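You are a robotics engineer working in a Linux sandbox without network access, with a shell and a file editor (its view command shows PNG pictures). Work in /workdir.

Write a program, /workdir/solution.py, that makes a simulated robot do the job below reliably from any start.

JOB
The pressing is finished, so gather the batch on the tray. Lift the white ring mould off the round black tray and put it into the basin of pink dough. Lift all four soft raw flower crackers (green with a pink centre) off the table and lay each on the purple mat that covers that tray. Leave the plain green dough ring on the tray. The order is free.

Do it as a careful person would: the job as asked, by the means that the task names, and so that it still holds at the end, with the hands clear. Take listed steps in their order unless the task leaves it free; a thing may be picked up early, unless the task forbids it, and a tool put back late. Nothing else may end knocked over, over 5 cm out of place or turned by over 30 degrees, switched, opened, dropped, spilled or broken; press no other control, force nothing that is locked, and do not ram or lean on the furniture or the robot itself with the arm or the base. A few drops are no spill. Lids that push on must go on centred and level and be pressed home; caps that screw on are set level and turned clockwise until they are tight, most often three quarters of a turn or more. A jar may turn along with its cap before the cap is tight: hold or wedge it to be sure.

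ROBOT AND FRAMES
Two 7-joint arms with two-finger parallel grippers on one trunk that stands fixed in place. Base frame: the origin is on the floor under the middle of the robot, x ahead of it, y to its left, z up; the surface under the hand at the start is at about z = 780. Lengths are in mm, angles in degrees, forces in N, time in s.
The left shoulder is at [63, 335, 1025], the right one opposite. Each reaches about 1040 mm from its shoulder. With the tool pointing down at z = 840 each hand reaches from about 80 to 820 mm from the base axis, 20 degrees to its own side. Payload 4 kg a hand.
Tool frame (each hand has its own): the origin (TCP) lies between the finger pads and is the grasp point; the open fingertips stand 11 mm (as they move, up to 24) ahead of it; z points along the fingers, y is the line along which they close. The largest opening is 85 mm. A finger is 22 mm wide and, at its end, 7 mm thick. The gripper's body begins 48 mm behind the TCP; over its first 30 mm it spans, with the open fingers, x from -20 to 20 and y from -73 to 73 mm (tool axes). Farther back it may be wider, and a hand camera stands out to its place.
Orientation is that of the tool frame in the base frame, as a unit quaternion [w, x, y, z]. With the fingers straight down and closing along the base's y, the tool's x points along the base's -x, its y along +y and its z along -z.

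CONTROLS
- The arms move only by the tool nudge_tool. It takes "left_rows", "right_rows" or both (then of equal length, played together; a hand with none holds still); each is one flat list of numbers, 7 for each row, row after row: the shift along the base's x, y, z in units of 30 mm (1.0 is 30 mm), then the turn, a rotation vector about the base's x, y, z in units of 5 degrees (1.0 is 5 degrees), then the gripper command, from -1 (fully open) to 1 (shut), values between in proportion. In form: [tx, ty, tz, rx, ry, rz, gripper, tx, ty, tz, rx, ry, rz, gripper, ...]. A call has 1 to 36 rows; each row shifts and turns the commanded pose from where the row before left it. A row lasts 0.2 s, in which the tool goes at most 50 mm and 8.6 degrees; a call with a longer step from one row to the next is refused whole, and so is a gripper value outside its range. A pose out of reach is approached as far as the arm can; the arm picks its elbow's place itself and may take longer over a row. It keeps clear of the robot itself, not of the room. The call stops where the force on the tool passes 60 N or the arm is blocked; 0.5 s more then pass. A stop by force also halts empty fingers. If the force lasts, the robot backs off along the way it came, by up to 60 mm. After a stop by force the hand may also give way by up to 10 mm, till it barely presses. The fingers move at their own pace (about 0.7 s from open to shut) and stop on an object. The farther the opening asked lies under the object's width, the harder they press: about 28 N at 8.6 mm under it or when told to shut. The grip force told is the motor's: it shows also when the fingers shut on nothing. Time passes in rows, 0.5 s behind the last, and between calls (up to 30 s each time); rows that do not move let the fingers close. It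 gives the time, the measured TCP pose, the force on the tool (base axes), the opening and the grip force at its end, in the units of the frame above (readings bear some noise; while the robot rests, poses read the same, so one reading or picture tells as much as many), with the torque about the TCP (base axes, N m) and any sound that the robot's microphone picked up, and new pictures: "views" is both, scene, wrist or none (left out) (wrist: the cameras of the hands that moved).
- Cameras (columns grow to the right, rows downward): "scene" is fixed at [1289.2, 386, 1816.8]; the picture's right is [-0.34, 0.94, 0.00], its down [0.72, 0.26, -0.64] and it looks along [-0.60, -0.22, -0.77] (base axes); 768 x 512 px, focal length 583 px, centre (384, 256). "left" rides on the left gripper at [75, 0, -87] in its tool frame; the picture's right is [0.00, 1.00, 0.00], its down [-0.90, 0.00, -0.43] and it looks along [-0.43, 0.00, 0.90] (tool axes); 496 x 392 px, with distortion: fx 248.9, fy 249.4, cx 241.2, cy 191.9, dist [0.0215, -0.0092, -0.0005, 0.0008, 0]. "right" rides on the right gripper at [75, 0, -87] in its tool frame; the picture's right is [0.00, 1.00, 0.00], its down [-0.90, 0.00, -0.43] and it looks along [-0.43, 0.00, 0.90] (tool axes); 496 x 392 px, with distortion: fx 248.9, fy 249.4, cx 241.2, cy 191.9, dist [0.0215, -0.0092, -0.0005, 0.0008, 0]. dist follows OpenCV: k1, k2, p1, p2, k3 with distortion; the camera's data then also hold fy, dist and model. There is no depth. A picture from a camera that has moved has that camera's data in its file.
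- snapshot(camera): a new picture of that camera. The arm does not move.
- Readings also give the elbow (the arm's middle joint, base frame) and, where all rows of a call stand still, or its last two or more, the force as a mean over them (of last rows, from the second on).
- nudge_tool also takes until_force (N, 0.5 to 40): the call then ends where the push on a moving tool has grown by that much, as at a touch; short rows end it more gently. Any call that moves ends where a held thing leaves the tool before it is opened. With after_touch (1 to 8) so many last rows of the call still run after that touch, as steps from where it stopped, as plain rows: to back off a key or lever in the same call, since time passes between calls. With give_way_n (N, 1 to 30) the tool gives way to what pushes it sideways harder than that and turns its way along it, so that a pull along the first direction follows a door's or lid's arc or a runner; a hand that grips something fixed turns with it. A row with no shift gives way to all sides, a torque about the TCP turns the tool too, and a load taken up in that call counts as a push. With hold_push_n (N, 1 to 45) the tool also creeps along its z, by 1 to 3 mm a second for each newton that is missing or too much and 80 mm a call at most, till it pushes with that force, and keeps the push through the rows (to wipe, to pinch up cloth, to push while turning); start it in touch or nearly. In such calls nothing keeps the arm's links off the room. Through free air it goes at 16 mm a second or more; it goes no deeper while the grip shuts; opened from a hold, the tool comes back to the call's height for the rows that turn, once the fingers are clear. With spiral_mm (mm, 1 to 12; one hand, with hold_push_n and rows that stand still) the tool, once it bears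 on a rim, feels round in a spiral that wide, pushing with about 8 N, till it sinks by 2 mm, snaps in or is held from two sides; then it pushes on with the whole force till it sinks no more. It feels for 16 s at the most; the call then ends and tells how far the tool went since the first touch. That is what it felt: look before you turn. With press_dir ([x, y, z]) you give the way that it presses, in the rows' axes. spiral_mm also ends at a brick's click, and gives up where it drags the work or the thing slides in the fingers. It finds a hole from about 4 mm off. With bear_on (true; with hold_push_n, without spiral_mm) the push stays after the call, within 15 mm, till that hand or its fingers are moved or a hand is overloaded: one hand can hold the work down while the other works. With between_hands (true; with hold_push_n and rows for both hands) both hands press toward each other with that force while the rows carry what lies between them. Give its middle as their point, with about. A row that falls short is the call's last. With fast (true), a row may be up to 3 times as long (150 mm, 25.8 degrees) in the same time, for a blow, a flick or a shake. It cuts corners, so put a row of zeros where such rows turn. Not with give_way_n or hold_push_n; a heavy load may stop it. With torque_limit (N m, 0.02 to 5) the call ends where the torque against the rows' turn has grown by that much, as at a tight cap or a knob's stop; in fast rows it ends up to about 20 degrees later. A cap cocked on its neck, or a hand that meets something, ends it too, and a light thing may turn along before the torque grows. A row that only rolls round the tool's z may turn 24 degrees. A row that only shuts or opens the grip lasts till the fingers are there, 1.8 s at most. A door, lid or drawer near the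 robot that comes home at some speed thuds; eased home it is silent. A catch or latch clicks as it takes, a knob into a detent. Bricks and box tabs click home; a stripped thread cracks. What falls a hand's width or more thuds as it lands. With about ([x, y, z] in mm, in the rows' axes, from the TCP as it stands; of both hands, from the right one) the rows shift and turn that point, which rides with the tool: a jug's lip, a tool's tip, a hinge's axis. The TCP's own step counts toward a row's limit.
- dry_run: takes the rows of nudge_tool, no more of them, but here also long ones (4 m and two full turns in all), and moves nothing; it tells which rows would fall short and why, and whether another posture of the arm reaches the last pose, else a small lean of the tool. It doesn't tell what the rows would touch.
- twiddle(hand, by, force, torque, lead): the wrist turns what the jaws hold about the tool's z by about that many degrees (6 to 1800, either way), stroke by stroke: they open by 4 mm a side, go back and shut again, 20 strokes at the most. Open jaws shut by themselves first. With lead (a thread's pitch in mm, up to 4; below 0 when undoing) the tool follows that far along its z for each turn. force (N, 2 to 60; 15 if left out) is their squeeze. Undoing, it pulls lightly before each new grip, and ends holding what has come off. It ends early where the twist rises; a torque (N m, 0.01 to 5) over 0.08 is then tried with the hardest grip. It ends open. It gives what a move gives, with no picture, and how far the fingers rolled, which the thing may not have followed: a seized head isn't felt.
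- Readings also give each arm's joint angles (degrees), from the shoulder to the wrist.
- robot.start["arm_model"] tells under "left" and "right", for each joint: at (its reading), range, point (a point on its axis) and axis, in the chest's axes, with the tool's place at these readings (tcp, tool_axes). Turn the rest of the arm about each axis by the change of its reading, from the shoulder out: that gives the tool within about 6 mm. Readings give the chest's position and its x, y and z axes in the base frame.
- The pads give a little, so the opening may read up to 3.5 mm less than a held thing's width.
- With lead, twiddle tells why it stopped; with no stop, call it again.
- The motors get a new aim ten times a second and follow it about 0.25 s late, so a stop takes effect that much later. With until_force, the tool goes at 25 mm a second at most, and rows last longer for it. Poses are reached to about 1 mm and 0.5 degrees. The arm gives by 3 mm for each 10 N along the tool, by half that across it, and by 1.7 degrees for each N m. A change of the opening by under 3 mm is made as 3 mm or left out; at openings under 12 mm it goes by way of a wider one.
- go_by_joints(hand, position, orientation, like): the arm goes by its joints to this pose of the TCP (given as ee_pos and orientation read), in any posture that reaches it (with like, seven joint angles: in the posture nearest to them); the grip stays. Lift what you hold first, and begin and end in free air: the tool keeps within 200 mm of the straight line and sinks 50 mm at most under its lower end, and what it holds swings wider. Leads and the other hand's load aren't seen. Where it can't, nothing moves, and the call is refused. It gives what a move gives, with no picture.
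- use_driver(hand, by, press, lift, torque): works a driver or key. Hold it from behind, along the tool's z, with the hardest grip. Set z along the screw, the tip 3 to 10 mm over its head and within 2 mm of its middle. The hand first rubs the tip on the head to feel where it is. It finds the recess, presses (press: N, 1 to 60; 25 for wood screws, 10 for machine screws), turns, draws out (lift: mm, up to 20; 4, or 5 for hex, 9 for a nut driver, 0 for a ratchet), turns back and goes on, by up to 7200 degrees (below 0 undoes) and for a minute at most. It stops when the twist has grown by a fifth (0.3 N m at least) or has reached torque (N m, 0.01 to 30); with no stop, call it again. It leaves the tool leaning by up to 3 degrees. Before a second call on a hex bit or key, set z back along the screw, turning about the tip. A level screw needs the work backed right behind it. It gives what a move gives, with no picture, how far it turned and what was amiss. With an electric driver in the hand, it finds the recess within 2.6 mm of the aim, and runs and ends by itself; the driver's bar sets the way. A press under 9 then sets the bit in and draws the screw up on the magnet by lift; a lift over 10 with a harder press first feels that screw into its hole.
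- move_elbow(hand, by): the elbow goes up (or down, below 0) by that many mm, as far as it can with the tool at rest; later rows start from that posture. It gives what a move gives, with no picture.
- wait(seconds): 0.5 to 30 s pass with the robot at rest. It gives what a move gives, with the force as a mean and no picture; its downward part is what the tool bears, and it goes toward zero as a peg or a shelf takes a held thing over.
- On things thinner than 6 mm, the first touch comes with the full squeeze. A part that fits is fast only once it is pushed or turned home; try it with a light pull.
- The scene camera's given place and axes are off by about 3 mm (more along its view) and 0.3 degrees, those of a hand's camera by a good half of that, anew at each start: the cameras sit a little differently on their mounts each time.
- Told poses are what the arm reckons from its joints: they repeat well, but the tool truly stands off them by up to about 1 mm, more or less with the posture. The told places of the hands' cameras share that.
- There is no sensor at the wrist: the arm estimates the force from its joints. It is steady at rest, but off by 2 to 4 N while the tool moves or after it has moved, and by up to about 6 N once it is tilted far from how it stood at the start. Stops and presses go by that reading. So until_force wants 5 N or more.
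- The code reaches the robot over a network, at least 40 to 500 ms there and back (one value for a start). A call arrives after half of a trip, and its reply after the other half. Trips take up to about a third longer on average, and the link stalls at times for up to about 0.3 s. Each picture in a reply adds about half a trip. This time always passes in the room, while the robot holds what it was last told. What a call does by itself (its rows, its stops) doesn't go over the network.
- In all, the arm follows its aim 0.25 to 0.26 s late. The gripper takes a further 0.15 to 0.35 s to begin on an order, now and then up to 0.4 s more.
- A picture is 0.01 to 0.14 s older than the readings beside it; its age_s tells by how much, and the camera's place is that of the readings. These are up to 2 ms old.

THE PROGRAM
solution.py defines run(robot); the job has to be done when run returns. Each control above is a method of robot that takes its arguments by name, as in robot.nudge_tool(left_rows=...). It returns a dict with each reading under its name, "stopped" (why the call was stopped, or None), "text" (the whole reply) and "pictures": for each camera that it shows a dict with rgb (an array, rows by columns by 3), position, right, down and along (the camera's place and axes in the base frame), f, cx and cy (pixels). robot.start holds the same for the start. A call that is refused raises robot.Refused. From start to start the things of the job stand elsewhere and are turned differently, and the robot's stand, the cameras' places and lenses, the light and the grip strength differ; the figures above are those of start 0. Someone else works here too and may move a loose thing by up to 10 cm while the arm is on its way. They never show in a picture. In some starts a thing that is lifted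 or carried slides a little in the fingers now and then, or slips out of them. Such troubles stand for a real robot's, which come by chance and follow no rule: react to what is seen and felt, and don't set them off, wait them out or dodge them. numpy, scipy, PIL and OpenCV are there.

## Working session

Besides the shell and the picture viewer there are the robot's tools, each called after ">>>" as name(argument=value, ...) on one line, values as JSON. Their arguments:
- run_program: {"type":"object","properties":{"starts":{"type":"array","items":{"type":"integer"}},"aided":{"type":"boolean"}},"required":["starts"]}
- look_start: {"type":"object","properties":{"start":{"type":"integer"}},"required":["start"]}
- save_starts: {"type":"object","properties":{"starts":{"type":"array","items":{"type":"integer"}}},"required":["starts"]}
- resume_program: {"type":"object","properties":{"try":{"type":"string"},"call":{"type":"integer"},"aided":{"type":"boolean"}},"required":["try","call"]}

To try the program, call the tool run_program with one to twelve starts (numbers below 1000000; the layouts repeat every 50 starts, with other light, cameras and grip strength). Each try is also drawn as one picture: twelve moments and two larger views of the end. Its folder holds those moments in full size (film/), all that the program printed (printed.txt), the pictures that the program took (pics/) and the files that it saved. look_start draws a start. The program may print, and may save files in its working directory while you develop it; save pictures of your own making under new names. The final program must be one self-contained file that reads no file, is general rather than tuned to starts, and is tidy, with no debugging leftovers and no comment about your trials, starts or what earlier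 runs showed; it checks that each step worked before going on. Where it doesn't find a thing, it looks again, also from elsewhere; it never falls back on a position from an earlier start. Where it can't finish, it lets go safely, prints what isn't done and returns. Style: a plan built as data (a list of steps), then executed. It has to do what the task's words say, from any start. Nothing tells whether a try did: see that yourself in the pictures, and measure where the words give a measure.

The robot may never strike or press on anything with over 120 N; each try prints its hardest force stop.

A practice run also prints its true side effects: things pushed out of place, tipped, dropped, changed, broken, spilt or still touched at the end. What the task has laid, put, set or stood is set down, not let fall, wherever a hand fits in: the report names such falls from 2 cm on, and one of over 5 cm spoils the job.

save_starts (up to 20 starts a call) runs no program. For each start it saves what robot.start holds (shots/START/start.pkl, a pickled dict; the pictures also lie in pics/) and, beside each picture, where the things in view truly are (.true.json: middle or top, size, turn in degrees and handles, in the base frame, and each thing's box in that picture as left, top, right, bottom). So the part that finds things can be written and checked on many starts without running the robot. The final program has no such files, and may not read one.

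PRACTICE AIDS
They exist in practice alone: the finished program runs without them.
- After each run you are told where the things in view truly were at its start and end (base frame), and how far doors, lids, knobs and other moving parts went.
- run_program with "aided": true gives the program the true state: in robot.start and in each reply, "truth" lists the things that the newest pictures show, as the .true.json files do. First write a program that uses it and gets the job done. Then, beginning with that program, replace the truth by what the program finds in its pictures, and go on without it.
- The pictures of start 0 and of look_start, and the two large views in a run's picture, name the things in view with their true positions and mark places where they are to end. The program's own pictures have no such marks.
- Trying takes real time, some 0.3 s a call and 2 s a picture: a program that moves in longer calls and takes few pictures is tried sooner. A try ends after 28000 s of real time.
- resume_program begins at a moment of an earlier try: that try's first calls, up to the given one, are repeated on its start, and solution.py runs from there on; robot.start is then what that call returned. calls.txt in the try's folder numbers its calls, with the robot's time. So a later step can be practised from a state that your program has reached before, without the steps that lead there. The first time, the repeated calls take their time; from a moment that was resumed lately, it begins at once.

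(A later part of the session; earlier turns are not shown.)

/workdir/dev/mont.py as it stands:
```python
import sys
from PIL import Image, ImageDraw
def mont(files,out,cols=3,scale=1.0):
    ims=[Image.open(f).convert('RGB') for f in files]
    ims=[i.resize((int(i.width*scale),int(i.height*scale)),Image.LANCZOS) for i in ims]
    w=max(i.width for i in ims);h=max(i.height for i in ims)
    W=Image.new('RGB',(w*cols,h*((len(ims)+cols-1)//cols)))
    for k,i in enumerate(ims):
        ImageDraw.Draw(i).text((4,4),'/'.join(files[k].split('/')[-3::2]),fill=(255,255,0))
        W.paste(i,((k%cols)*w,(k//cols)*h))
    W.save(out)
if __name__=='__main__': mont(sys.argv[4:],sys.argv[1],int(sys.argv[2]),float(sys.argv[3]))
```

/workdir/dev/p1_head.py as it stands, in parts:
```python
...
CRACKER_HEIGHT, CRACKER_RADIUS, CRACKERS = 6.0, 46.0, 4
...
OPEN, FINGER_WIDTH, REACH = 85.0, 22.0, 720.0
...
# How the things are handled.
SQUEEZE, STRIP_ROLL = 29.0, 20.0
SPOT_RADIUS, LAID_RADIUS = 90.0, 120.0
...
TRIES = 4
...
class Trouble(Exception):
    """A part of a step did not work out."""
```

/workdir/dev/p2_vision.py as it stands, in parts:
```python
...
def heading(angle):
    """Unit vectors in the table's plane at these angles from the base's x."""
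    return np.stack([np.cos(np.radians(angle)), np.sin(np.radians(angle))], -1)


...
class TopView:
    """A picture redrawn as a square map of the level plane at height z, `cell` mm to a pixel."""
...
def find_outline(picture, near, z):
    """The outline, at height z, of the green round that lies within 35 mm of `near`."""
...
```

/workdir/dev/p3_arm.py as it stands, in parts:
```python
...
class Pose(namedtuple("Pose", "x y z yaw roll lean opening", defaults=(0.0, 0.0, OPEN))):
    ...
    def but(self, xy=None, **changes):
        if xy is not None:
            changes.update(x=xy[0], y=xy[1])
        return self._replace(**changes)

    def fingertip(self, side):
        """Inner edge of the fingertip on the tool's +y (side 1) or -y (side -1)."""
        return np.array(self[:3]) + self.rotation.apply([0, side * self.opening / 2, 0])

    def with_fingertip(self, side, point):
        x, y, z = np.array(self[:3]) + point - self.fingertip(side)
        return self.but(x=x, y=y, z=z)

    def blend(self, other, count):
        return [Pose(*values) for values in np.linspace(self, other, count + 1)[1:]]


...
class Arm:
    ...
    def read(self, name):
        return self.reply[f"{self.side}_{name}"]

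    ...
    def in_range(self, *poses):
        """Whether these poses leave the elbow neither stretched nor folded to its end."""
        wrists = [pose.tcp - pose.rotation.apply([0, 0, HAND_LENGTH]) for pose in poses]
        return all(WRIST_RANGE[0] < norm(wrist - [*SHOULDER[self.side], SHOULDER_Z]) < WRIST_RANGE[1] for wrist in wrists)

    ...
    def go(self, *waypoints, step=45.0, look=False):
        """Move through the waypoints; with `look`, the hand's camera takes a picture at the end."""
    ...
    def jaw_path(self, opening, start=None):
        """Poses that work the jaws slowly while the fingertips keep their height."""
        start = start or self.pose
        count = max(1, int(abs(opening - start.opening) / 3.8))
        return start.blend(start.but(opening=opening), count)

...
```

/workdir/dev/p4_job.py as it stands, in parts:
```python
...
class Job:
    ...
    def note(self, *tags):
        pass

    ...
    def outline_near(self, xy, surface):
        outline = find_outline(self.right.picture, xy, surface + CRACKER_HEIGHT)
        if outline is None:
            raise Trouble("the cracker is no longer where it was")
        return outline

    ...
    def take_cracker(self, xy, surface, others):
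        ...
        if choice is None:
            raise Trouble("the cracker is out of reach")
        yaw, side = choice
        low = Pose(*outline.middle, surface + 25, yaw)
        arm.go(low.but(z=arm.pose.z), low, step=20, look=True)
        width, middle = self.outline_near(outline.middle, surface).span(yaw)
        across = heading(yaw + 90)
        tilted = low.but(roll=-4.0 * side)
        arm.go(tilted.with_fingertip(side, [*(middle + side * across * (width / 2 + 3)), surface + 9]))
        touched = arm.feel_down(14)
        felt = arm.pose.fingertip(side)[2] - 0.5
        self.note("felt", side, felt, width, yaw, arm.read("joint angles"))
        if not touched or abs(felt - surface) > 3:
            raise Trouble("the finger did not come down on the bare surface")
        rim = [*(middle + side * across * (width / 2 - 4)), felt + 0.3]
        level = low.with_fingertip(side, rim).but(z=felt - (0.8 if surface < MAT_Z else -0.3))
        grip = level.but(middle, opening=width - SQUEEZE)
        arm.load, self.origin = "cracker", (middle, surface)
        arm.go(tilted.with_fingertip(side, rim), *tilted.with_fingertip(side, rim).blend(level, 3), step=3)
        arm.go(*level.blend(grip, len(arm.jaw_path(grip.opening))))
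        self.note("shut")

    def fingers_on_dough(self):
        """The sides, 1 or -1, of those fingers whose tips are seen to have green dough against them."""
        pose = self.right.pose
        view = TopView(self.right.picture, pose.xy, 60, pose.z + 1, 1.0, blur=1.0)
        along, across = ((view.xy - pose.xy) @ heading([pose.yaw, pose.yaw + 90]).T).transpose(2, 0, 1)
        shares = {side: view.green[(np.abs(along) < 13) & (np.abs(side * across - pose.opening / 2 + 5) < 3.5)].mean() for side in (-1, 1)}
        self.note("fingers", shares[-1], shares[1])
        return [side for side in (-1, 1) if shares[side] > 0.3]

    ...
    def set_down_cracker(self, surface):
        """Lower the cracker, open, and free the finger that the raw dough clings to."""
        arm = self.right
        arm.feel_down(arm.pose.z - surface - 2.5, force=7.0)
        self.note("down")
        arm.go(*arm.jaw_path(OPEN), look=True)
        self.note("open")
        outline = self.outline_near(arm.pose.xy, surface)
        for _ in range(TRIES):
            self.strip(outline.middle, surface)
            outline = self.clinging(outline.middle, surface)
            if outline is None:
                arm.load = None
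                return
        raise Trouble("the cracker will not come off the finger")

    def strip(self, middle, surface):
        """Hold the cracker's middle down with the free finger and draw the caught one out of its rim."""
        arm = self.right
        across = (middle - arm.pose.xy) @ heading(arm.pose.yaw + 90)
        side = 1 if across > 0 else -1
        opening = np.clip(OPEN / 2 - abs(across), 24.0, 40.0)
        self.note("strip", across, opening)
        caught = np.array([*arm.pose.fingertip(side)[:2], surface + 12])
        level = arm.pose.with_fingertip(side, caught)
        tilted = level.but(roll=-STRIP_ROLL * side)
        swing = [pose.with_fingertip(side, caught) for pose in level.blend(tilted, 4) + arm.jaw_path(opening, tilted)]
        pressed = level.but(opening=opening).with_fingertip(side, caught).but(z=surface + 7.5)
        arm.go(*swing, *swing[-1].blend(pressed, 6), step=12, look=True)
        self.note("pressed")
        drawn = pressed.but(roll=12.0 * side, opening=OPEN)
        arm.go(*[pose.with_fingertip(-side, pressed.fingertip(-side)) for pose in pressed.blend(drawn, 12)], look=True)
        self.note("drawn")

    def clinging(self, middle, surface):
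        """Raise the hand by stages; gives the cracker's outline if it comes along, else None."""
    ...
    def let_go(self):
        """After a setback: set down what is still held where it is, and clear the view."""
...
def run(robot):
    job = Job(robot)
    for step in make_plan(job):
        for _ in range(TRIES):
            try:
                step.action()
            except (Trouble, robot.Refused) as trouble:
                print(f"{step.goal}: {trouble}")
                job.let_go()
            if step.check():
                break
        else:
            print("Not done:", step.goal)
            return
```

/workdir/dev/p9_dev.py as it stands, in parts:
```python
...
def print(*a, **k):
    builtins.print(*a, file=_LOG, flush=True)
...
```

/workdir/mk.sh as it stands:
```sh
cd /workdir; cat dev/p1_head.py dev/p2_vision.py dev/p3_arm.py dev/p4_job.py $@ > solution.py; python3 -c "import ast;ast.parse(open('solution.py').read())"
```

View /workdir/v/a.png

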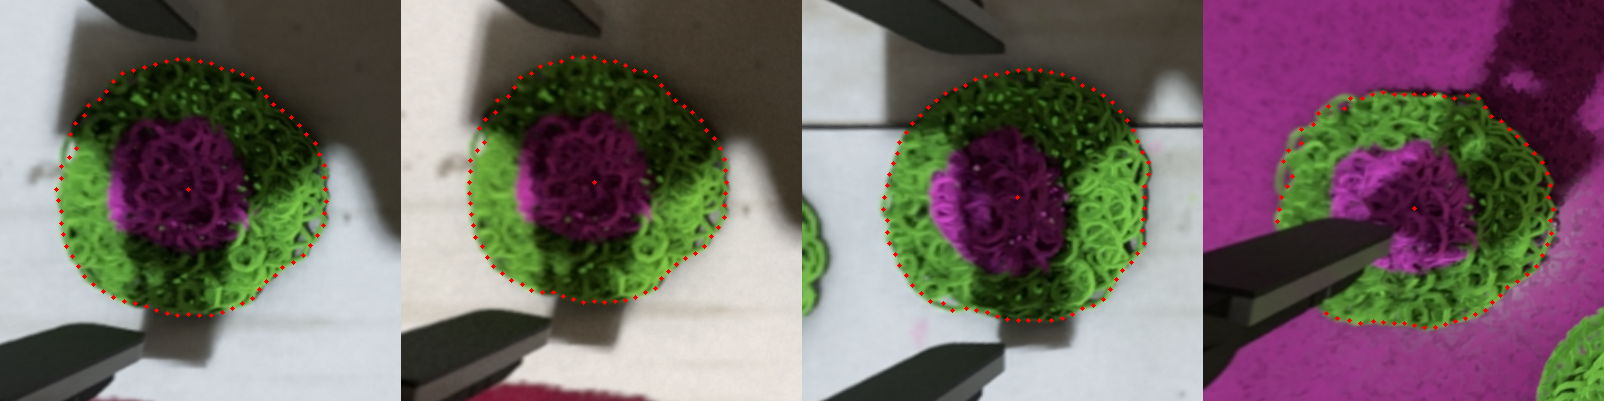

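```bash
cd /workdir && python3 - <<'E'
s=open('dev/p1_head.py').read()
s=s.replace("SQUEEZE, STRIP_ROLL = 29.0, 20.0","CRACKER_GRIP, STRIP_ROLL = 57.5, 20.0")
open('dev/p1_head.py','w').write(s)
s=open('dev/p4_job.py').read()
def rep(a,b):
    global s
    assert s.count(a)==1,(s.count(a),a)
    s=s.replace(a,b)
rep("(width / 2 + 3)), surface + 9]","(width / 2 + 4.5)), surface + 9]")
rep("(width / 2 - 4)), felt + 0.3]","(width / 2 - 8)), felt + 0.3]")
rep('''        grip = level.but(middle, opening=width - SQUEEZE)
''','')
rep('''        arm.go(*level.blend(grip, len(arm.jaw_path(grip.opening))))
        self.note("shut")
''','''        self.note("level")
        arm.go(*arm.jaw_path(CRACKER_GRIP), look=True)
        self.note("shut", self.cracker_ends())
        if arm.read("width") < CRACKER_GRIP - 1.8:
            raise Trouble("the cracker rode up a finger")

    def hand_view(self, height):
        """Top view of the plane this high above the fingertips, with the hand's own two axes in it."""
        pose = self.right.pose
        view = TopView(self.right.picture, pose.xy, 90, pose.z + height, 1.0, blur=1.0)
        along, across = ((view.xy - pose.xy) @ heading([pose.yaw, pose.yaw + 90]).T).transpose(2, 0, 1)
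        return view, along, across

    def cracker_ends(self):
        view, along, across = self.hand_view(6)
        green = view.green
        shares = np.array([green[(np.abs(along - a) < 1) & (np.abs(across) < 15)].mean() for a in range(-70, 71, 2)])
        return "".join(str(min(9, int(10 * x))) for x in shares)
''')
rep('''        pose = self.right.pose
        view = TopView(self.right.picture, pose.xy, 60, pose.z + 1, 1.0, blur=1.0)
        along, across = ((view.xy - pose.xy) @ heading([pose.yaw, pose.yaw + 90]).T).transpose(2, 0, 1)
        shares = {side: view.green[(np.abs(along) < 13) & (np.abs(side * across - pose.opening / 2 + 5) < 3.5)].mean() for side in (-1, 1)}
        self.note("fingers", shares[-1], shares[1])
''','''        view, along, across = self.hand_view(1)
        inside = self.right.pose.opening / 2 - 5
        shares = {side: view.green[(np.abs(along) < 24) & (np.abs(side * across - inside) < 3.5)].mean() for side in (-1, 1)}
        self.note("fingers", shares[-1], shares[1], self.cracker_ends())
''')
rep('''        outline = self.outline_near(arm.pose.xy, surface)
        for _ in range(TRIES):
            self.strip(outline.middle, surface)
            outline = self.clinging(outline.middle, surface)
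            if outline is None:
                arm.load = None
                return
        raise Trouble("the cracker will not come off the finger")
''','''        outline = find_outline(arm.picture, arm.pose.xy, surface + CRACKER_HEIGHT)
        for _ in range(TRIES):
            if outline is None:
                arm.load = None
                return
            self.strip(outline.middle, surface)
            outline = self.clinging(outline.middle, surface)
        if outline is not None:
            raise Trouble("the cracker will not come off the finger")
''')
rep('''        tilted = level.but(roll=-STRIP_ROLL * side)
''','''        swings = [level.but(roll=-roll * side).with_fingertip(side, caught) for roll in np.arange(STRIP_ROLL, 0, -2)]
        tilted = next(filter(arm.in_range, swings), swings[-1])
''')
rep('''        drawn = pressed.but(roll=12.0 * side, opening=OPEN)
        arm.go(*[pose.with_fingertip(-side, pressed.fingertip(-side)) for pose in pressed.blend(drawn, 12)], look=True)
''','''        drawn = pressed.but(roll=12.0 * side, opening=OPEN)
        drawn = drawn if arm.in_range(drawn.with_fingertip(-side, pressed.fingertip(-side))) else drawn.but(roll=0.0)
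        arm.go(*[pose.with_fingertip(-side, pressed.fingertip(-side)) for pose in pressed.blend(drawn, 12)], look=True)
''')
rep('''                print(f"{step.goal}: {trouble}")
                job.let_go()
''','''                print(f"{step.goal}: {trouble}")
                try:
                    job.let_go()
                except (Trouble, robot.Refused) as trouble:
                    print(f"letting go: {trouble}")
''')
open('dev/p4_job.py','w').write(s)
E
sh mk.sh dev/p9_dev.py
```

```text
(no output)
```

>>> run_program(starts=[3,4,5,6], aided=true)

```text
start 3: the program ran to its end; ended at 224 s after 108 calls; force stops 0; side effects: none; picture: runs/017_start3/film.png
truly, at the start (base frame, mm): ring mould middle [394.0, -36.0, 842.0], turned -111.0 degrees; pink dough basin middle [784.0, 500.0, 863.0], turned -90.0 degrees; raw flower cracker middle [352.0, -285.0, 784.0]; round tray top top [449.0, 58.0, 832.0], turned -90.0 degrees; raw flower cracker middle [361.0, -399.0, 784.0]; raw flower cracker middle [485.0, -256.0, 785.0]; raw flower cracker middle [500.0, -399.0, 784.0]; net mat middle [440.0, 53.0, 835.0], its own corners [[300.0, 193.0, 835.0], [302.0, -85.0, 835.0], [560.0, -101.0, 835.0], [579.0, 191.0, 835.0]], 100% lying open; net mat middle [448.0, 58.0, 834.0], its own corners [[318.0, 207.0, 834.0], [296.0, -74.0, 834.0], [578.0, -92.0, 834.0], [583.0, 204.0, 834.0]], 100% lying open; net mat middle [453.0, 62.0, 833.0], its own corners [[311.0, 208.0, 833.0], [320.0, -94.0, 833.0], [595.0, -84.0, 833.0], [585.0, 216.0, 833.0]], 100% lying open; round footed tray middle [449.0, 58.0, 806.0], turned -90.0 degrees; green dough ring middle [436.0, 192.0, 839.0]
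truly, at the end (base frame, mm): ring mould middle [848.0, 543.0, 793.0], turned -107.0 degrees; pink dough basin middle [784.0, 500.0, 863.0], turned -90.0 degrees; raw flower cracker middle [533.0, 108.0, 841.0]; round tray top top [449.0, 58.0, 832.0], turned -90.0 degrees; raw flower cracker middle [513.0, 5.0, 840.0]; raw flower cracker middle [365.0, 98.0, 841.0]; raw flower cracker middle [402.0, -11.0, 840.0]; pink dough plunger middle [392.0, 459.0, 815.0], turned 16.0 degrees; pink dough press middle [388.0, 472.0, 813.0], turned 16.0 degrees; green dough paddle middle [366.0, 676.0, 932.0], turned 121.0 degrees; pink dough paddle middle [653.0, 487.0, 893.0], turned 30.0 degrees; packing strap offcut middle [562.0, 386.0, 780.0], its own corners [[465.0, 369.0, 780.0], [459.0, 352.0, 780.0], [664.0, 405.0, 780.0], [660.0, 419.0, 780.0]], 100% lying open; green dough ring middle [436.0, 187.0, 839.0]; green dough middle [486.0, 761.0, 844.0]

start 4: the program ran to its end; ended at 251 s after 120 calls; force stops 0; side effects: none; picture: runs/017_start4/film.png
truly, at the start (base frame, mm): ring mould middle [244.0, 35.0, 842.0], turned 169.0 degrees; pink dough basin middle [684.0, 500.0, 863.0], turned -90.0 degrees; raw flower cracker middle [252.0, -285.0, 784.0]; round tray top top [349.0, 58.0, 832.0], turned -90.0 degrees; raw flower cracker middle [261.0, -399.0, 784.0]; raw flower cracker middle [385.0, -256.0, 785.0]; raw flower cracker middle [400.0, -399.0, 784.0]; net mat middle [348.0, 58.0, 834.0], its own corners [[218.0, 207.0, 834.0], [196.0, -74.0, 834.0], [478.0, -92.0, 834.0], [483.0, 204.0, 834.0]], 100% lying open; net mat middle [353.0, 62.0, 833.0], its own corners [[211.0, 208.0, 833.0], [220.0, -94.0, 833.0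], [495.0, -84.0, 833.0], [485.0, 216.0, 833.0]], 100% lying open; net mat middle [340.0, 53.0, 835.0], its own corners [[200.0, 193.0, 835.0], [202.0, -85.0, 835.0], [462.0, -101.0, 835.0], [479.0, 192.0, 835.0]], 100% lying open; round footed tray middle [349.0, 58.0, 806.0], turned -90.0 degrees; green dough ring middle [336.0, 192.0, 839.0]
truly, at the end (base frame, mm): ring mould middle [744.0, 542.0, 793.0], turned 166.0 degrees; pink dough basin middle [684.0, 500.0, 863.0], turned -90.0 degrees; raw flower cracker middle [418.0, -21.0, 841.0]; round tray top top [349.0, 58.0, 832.0], turned -90.0 degrees; raw flower cracker middle [298.0, -12.0, 840.0]; raw flower cracker middle [283.0, 96.0, 841.0]; raw flower cracker middle [429.0, 96.0, 840.0]; pink dough paddle middle [553.0, 487.0, 893.0], turned 30.0 degrees; pink dough plunger middle [292.0, 459.0, 815.0], turned 16.0 degrees; pink dough press middle [288.0, 472.0, 813.0], turned 16.0 degrees; green dough paddle middle [266.0, 676.0, 932.0], turned 121.0 degrees; bamboo stick middle [399.0, 451.0, 782.0], turned -86.0 degrees; packing strap offcut middle [462.0, 386.0, 780.0], its own corners [[365.0, 369.0, 780.0], [359.0, 352.0, 780.0], [564.0, 405.0, 780.0], [560.0, 419.0, 780.0]], 100% lying open; pink dough middle [624.0, 484.0, 806.0]; green dough ring middle [333.0, 189.0, 839.0]; green dough middle [386.0, 761.0, 844.0]

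start 5: the program ran to its end; ended at 344 s after 168 calls; force stops 0; side effects: mat was pushed out of place; mat was pushed out of place; picture: runs/017_start5/film.png
truly, at the start (base frame, mm): ring mould middle [579.0, 37.0, 844.0], turned -111.0 degrees; pink dough basin middle [784.0, 500.0, 863.0], turned -90.0 degrees; raw flower cracker middle [352.0, -285.0, 784.0]; round tray top top [449.0, 58.0, 832.0], turned -90.0 degrees; raw flower cracker middle [361.0, -399.0, 784.0]; raw flower cracker middle [485.0, -256.0, 785.0]; raw flower cracker middle [500.0, -399.0, 784.0]; net mat middle [440.0, 53.0, 836.0], its own corners [[301.0, 193.0, 835.0], [302.0, -85.0, 835.0], [562.0, -100.0, 835.0], [579.0, 191.0, 835.0]], 100% lying open; net mat middle [448.0, 58.0, 834.0], its own corners [[318.0, 207.0, 834.0], [296.0, -74.0, 834.0], [578.0, -92.0, 834.0], [583.0, 204.0, 834.0]], 100% lying open; net mat middle [453.0, 62.0, 833.0], its own corners [[311.0, 208.0, 833.0], [320.0, -94.0, 833.0], [595.0, -84.0, 833.0], [585.0, 216.0, 833.0]], 100% lying open; round footed tray middle [449.0, 58.0, 806.0], turned -90.0 degrees; green dough ring middle [437.0, 192.0, 839.0]
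truly, at the end (base frame, mm): ring mould middle [860.0, 546.0, 800.0], turned -114.0 degrees; pink dough basin middle [784.0, 500.0, 863.0], turned -90.0 degrees; raw flower cracker middle [457.0, 137.0, 839.0]; round tray top top [449.0, 58.0, 832.0], turned -90.0 degrees; raw flower cracker middle [361.0, -399.0, 784.0]; raw flower cracker middle [383.0, 100.0, 839.0]; raw flower cracker middle [571.0, -371.0, 786.0]; pink dough plunger middle [392.0, 459.0, 815.0], turned 16.0 degrees; pink dough press middle [388.0, 472.0, 813.0], turned 16.0 degrees; green dough paddle middle [366.0, 676.0, 932.0], turned 121.0 degrees; pink dough paddle middle [652.0, 486.0, 894.0], turned 29.0 degrees; green dough ring middle [597.0, 337.0, 783.0]; green dough middle [486.0, 761.0, 844.0]

start 6: the program ran to its end; ended at 257 s after 108 calls; force stops 0; side effects: none; picture: runs/017_start6/film.png
truly, at the start (base frame, mm): ring mould middle [540.0, -31.0, 844.0], turned -5.0 degrees; pink dough basin middle [784.0, 500.0, 863.0], turned -90.0 degrees; raw flower cracker middle [352.0, -285.0, 784.0]; round tray top top [449.0, 58.0, 832.0], turned -90.0 degrees; raw flower cracker middle [361.0, -399.0, 784.0]; raw flower cracker middle [485.0, -256.0, 785.0]; raw flower cracker middle [500.0, -399.0, 784.0]; net mat middle [440.0, 53.0, 836.0], its own corners [[300.0, 193.0, 835.0], [302.0, -85.0, 835.0], [562.0, -101.0, 837.0], [579.0, 192.0, 835.0]], 100% lying open; net mat middle [448.0, 58.0, 834.0], its own corners [[318.0, 207.0, 834.0], [296.0, -74.0, 834.0], [578.0, -92.0, 834.0], [583.0, 204.0, 834.0]], 100% lying open; net mat middle [453.0, 62.0, 833.0], its own corners [[311.0, 208.0, 833.0], [320.0, -94.0, 833.0], [595.0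, -84.0, 833.0], [585.0, 216.0, 833.0]], 100% lying open; round footed tray middle [449.0, 58.0, 806.0], turned -90.0 degrees; green dough ring middle [436.0, 192.0, 839.0]
truly, at the end (base frame, mm): ring mould middle [844.0, 545.0, 793.0], turned -2.0 degrees; pink dough basin middle [784.0, 500.0, 863.0], turned -90.0 degrees; raw flower cracker middle [520.0, 100.0, 841.0]; round tray top top [449.0, 58.0, 832.0], turned -90.0 degrees; raw flower cracker middle [507.0, -1.0, 840.0]; raw flower cracker middle [373.0, 98.0, 841.0]; raw flower cracker middle [397.0, -18.0, 841.0]; pink dough plunger middle [392.0, 459.0, 815.0], turned 16.0 degrees; pink dough press middle [388.0, 472.0, 813.0], turned 16.0 degrees; green dough paddle middle [366.0, 676.0, 932.0], turned 121.0 degrees; pink dough paddle middle [653.0, 487.0, 893.0], turned 30.0 degrees; packing strap offcut middle [562.0, 386.0, 780.0], its own corners [[465.0, 369.0, 780.0], [459.0, 352.0, 780.0], [664.0, 405.0, 780.0], [660.0, 419.0, 780.0]], 100% lying open; green dough ring middle [439.0, 188.0, 839.0]; green dough middle [486.0, 761.0, 844.0]
```

```bash
cd /workdir; cat runs/017_start5/log.txt | cut -c1-200 | head -70
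```

```text
  basin    t 17 52.15 [0.2 0.2 0.2 0.2] [786. 500.] spot [62. 44.] in False | mould [579.0, 37.0, 844.0]
  tray     t 21  [450.  60.] laid 0 on [[-4.0, 124.0]] | err [1. 2.]
  mould?   t 21 [577.5  37.5] 0.84 | mould [579.0, 37.0, 844.0]
  mould    t 23 [579.5  37.5] 1.00 | mould [579.0, 37.0, 844.0]
  mould    t 25 [578.5  37.5] 0.56 | mould [579.0, 37.0, 844.0]
  width    t 31 4.50 | mould [578.0, 36.0, 845.0]
  width    t 32 4.50 | mould [578.0, 36.0, 876.0]
  width    t 36 3.90 | mould [786.0, 498.0, 998.0]
  over     t 36 20.00 [774. 500.] [778. 500.] | mould [786.0, 498.0, 998.0]
  width    t 38 3.90 | mould [848.0, 542.0, 855.0]
  touch    t 43 797.66 [0.5, -1.9, -1.5] 4.50 | mould [848.0, 543.0, 799.0]
  basin    t 50 17.20 [1.  0.6 0.4 0.4] [782. 500.] spot [52. 98.] in True | mould [860.0, 546.0, 800.0]
  felt     t 63 1 778.88 88.15 260.00 [-6.0, 40.8, -22.0, 104.5, 20.0, 41.8, 53.1]
  level    t 66  ; w 85.5 gf 1.4 Fz 4.9 tipz 779.4 | z 785 top 792 rel 5.6 d -2 11
  shut     t 68 00000000000367999999999985311000000000000000000000028999996100000000000 ; w 56.7 gf 4.0 Fz 5.3 tipz 779.8 | z 785 top 794 rel 5.2 d -2 3
  fingers  t 70 0.74 1.00 00000000000578999999999964311110000000000000000002899998622111210000000 ; w 55.5 gf 0.8 Fz 0.1 tipz 860.5 | z 864 top 872 rel 3.5 d -2 3
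  fingers  t 73 0.88 0.94 00000000000247899999998533211111000000000000004999983000000000000000000 ; w 55.5 gf 0.6 Fz 0.9 tipz 860.6 | z 860 top 869 rel -0.6 d -2 3
  down     t 76  ; w 55.5 gf 0.7 Fz 0.4 tipz 838.4 | z 841 top 847 rel 2.6 d -2 3
  open     t 78  ; w 85.2 gf 0.1 Fz 0.5 tipz 837.9 | z 840 top 847 rel 2.1 d -2 12
  strip    t 78 6.99 35.51 ; w 85.2 gf 0.1 Fz 0.5 tipz 837.9 | z 840 top 847 rel 2.1 d -2 12
  pressed  t 83  ; w 36.0 gf 0.2 Fz 3.2 tipz 844.6 | z 840 top 847 rel -4.6 d -2 -12
  drawn    t 86  ; w 85.2 gf 0.2 Fz 2.3 tipz 853.9 | z 839 top 846 rel -14.9 d -1 -36
  raised   t 89 [0.2 0.6] ; w 85.2 gf 0.1 Fz 0.2 tipz 884.6 | z 839 top 846 rel -45.6 d -2 -37
  tray     t 92  [450.  60.] laid 0 on [[-72.0, 36.0]] | err [1. 2.]
  felt     t 104 1 778.98 86.50 270.00 [-4.4, 30.2, -18.2, 129.2, 18.8, 26.6, 61.4]
  level    t 106  ; w 85.5 gf 0.2 Fz 5.4 tipz 779.7 | z 784 top 793 rel 4.3 d 9 10
  shut     t 108 00000000000006889999999999994200000000000000000000113469999952000000000 ; w 56.7 gf 3.2 Fz 6.7 tipz 779.9 | z 785 top 794 rel 5.1 d 10 1
  fingers  t 110 0.95 0.96 00000000000287999999999974310000000000000000012367999999422221200000000 ; w 55.5 gf 0.4 Fz -0.5 tipz 861.3 | z 860 top 872 rel -1.3 d 11 1
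  fingers  t 114 1.00 0.96 00000000000067899999999743110000000000000001245799999500000000000000000 ; w 55.5 gf 0.3 Fz -0.2 tipz 860.4 | z 857 top 872 rel -3.4 d 11 1
  down     t 116  ; w 55.5 gf 1.3 Fz 1.9 tipz 838.3 | z 841 top 850 rel 2.7 d 11 -0
  open     t 118  ; w 85.2 gf 0.1 Fz 1.5 tipz 838.9 | z 841 top 850 rel 2.1 d 14 -11
  strip    t 118 -13.60 28.90 ; w 85.2 gf 0.1 Fz 1.5 tipz 838.9 | z 841 top 850 rel 2.1 d 14 -11
  pressed  t 124  ; w 29.1 gf 0.2 Fz 2.7 tipz 844.9 | z 842 top 856 rel -2.9 d 14 16
  drawn    t 127  ; w 85.2 gf 1.3 Fz 4.0 tipz 853.6 | z 839 top 846 rel -14.6 d 13 45
  raised   t 130 [0.3 1.2] ; w 84.9 gf 0.0 Fz 0.0 tipz 885.2 | z 839 top 847 rel -46.2 d 13 45
  tray     t 133  [450.  60.] laid 1 on [[6.0, 80.0], [-70.0, 36.0]] | err [1. 2.]
  felt     t 145 1 779.59 87.17 110.00 [1.4, 36.8, 17.9, 110.6, -24.0, 33.1, -36.9]
  level    t 147  ; w 85.2 gf 1.2 Fz 1.8 tipz 779.7 | z 784 top 793 rel 4.3 d -1 5
  shut     t 149 00000000000069999999999975100000000000000000000000000000012458999998654 ; w 55.2 gf 2.6 Fz 4.2 tipz 780.1 | z 792 top 806 rel 11.9 d -1 -0
cracker 2 lies on the mat: the cracker rode up a finger
  fingers  t 150 0.41 0.26 00000000000069999999999975100000000000000000000000000000012458999999655 ; w 55.2 gf 2.0 Fz 4.3 tipz 780.1 | z 792 top 806 rel 11.9 d -1 -0
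  fingers  t 151 0.29 0.34 00000000000059999999999976100000000000000000000000000000001345899999966 ; w 54.3 gf 1.0 Fz 3.6 tipz 780.3 | z 793 top 807 rel 12.7 d -2 -0
  down     t 153  ; w 54.3 gf 0.6 Fz 0.7 tipz 782.5 | z 795 top 809 rel 12.5 d -1 -0
  open     t 155  ; w 85.2 gf 0.0 Fz 0.8 tipz 782.1 | z 786 top 795 rel 3.9 d 0 -6
  strip    t 155 -6.60 35.90 ; w 85.2 gf 0.0 Fz 0.8 tipz 782.1 | z 786 top 795 rel 3.9 d 0 -6
  pressed  t 161  ; w 35.7 gf 1.0 Fz 4.9 tipz 790.2 | z 785 top 794 rel -5.2 d 1 20
  drawn    t 164  ; w 86.4 gf 1.3 Fz 3.7 tipz 797.7 | z 785 top 791 rel -12.7 d 0 41
  raised   t 166 [0.1 3.8] ; w 85.2 gf 0.1 Fz 0.9 tipz 827.6 | z 785 top 792 rel -42.6 d -0 42
  tray     t 179  [450.  60.] laid 1 on [[6.0, 82.0], [-72.0, 36.0]] | err [1. 2.]
  felt     t 195 1 779.59 80.22 110.00 [-6.0, 37.4, 5.4, 107.3, -10.1, 32.3, -51.5]
  level    t 197  ; w 85.5 gf 0.1 Fz 4.3 tipz 780.5 | z 785 top 793 rel 4.5 d 1 7
  shut     t 199 00000000000399999999999761000000000000000000000000000000123589999986444 ; w 56.7 gf 2.1 Fz 4.2 tipz 780.8 | z 791 top 804 rel 10.2 d 0 1
  fingers  t 202 0.73 0.15 00000000000189999999998752100000000000000000000000000111235799999975445 ; w 56.1 gf 0.2 Fz -0.4 tipz 860.0 | z 871 top 885 rel 11.0 d 0 0
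cracker 2 lies on the mat: the cracker slipped
  fingers  t 203 0.73 0.15 00000000000189999999998852100000000000000000000000000111234699999985444 ; w 56.1 gf 0.3 Fz -0.4 tipz 860.1 | z 871 top 885 rel 10.9 d 0 0
  fingers  t 204 0.76 0.14 00000000000178999999999852100000000000000000000000000111235799999965444 ; w 56.1 gf 0.1 Fz -0.6 tipz 859.8 | z 871 top 885 rel 11.2 d -0 0
  down     t 208  ; w 56.1 gf 0.7 Fz 1.7 tipz 781.8 | z 793 top 807 rel 11.2 d 0 -0
  open     t 211  ; w 85.2 gf 0.1 Fz 1.4 tipz 781.6 | z 787 top 797 rel 5.4 d 1 1
  strip    t 211 6.20 36.30 ; w 85.2 gf 0.1 Fz 1.4 tipz 781.6 | z 787 top 797 rel 5.4 d 1 1
  pressed  t 216  ; w 36.3 gf 0.5 Fz 5.0 tipz 790.1 | z 785 top 791 rel -5.1 d 1 -22
  drawn    t 219  ; w 86.1 gf 1.5 Fz 4.2 tipz 798.5 | z 786 top 792 rel -12.5 d 1 -45
  raised   t 223 [0.5 6.1] ; w 85.2 gf 0.1 Fz -0.1 tipz 826.9 | z 785 top 792 rel -41.9 d 1 -47
  tray     t 235  [450.  60.] laid 1 on [[6.0, 82.0], [-72.0, 36.0]] | err [1. 2.]
  felt     t 252 1 779.49 78.78 110.00 [6.3, 40.9, 20.7, 101.8, -25.3, 38.5, -40.7]
  level    t 254  ; w 85.5 gf 1.0 Fz 2.4 tipz 780.7 | z 785 top 793 rel 4.3 d -2 7
  shut     t 256 00000000000599999999999762100000000000000000000000000000013579999886554 ; w 56.4 gf 1.9 Fz 3.6 tipz 781.1 | z 793 top 806 rel 11.9 d -2 0
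  fingers  t 258 0.53 0.14 00000000000289999999998852100000000000000000000000000000134589999975454 ; w 55.5 gf 0.0 Fz -0.2 tipz 861.6 | z 874 top 887 rel 12.4 d -2 -0
cracker 2 lies on the mat: the cracker slipped
  fingers  t 259 0.55 0.14 00000000000389999999998742100000000000000000000000000000134799999865554 ; w 55.5 gf 0.7 Fz -0.4 tipz 860.9 | z 873 top 886 rel 12.1 d -2 -0
  fingers  t 260 0.62 0.13 00000000000389999999998852100000000000000000000000000010134689999985454 ; w 55.5 gf 0.3 Fz 0.1 tipz 861.4 | z 874 top 887 rel 12.6 d -2 -0
```

View /workdir/runs/017_start5/film.png

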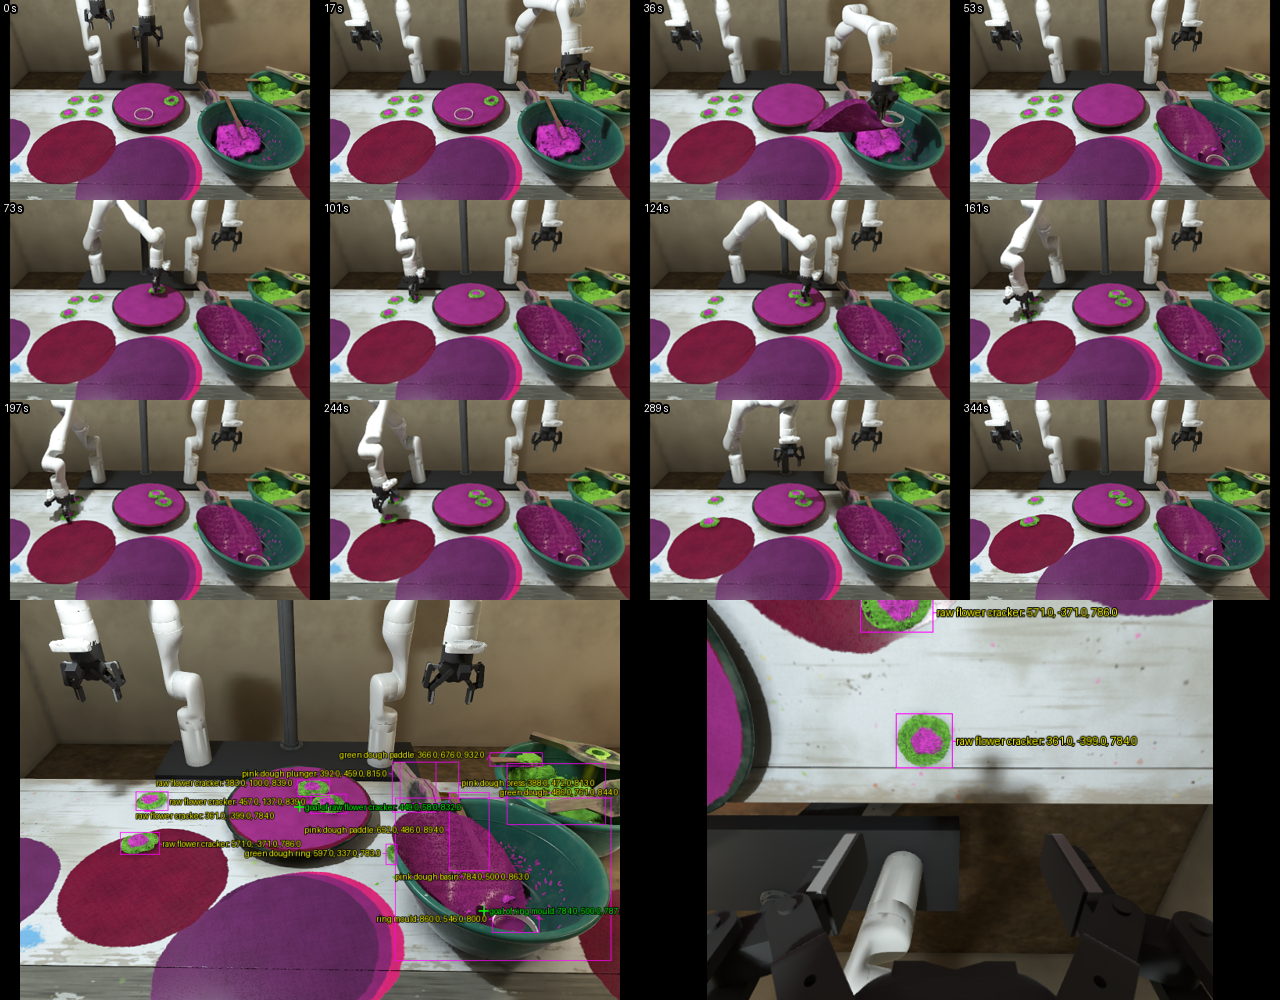

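```bash
cd /workdir && ls runs/017_start5/pics | grep left.png | tr '\n' ' '; P=runs/017_start5/pics; Q=runs/017_start6/pics; ls $Q | grep left.png | tr '\n' ' '; python3 dev/mont.py v/a.png 3 1.05 $(ls $P/*_left.png | sed -n 4,6p) $(ls $Q/*_left.png | sed -n 4,6p); head -12 runs/017_start6/log.txt; cat $P/014_left.true.json | head -c 1500
```

```text
000_left.png 006_left.png 009_left.png 012_left.png 014_left.png 019_left.png 029_left.png 000_left.png 006_left.png 009_left.png 012_left.png 014_left.png 020_left.png 031_left.png   basin    t 18 50.99 [0.2 0.2 0.2 0.2] [782. 500.] spot [62. 46.] in False | mould [540.0, -31.0, 844.0]
  tray     t 23  [450.  56.] laid 0 on [[-4.0, 128.0]] | err [ 1. -2.]
  mould?   t 23 [538.5 -29.5] 0.91 | mould [540.0, -31.0, 844.0]
  mould    t 26 [539.5 -30.5] 1.00 | mould [540.0, -31.0, 844.0]
  mould    t 29 [539.5 -30.5] 0.60 | mould [540.0, -31.0, 844.0]
  width    t 35 4.70 | mould [539.0, -32.0, 845.0]
  width    t 37 4.70 | mould [538.0, -32.0, 876.0]
  width    t 41 4.70 | mould [781.0, 500.0, 999.0]
  over     t 41 20.00 [786. 480.] [786. 476.] | mould [781.0, 500.0, 999.0]
  width    t 44 4.70 | mould [843.0, 546.0, 856.0]
  touch    t 50 796.66 [0.4, 0.6, 0.2] 4.70 | mould [843.0, 545.0, 798.0]
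  basin    t 58 51.22 [0.9 0.5 0.4 0.4] [782. 500.] spot [60. 48.] in True | mould [844.0, 545.0, 793.0]cat: runs/017_start5/pics/014_left.true.json: No such file or directory
```

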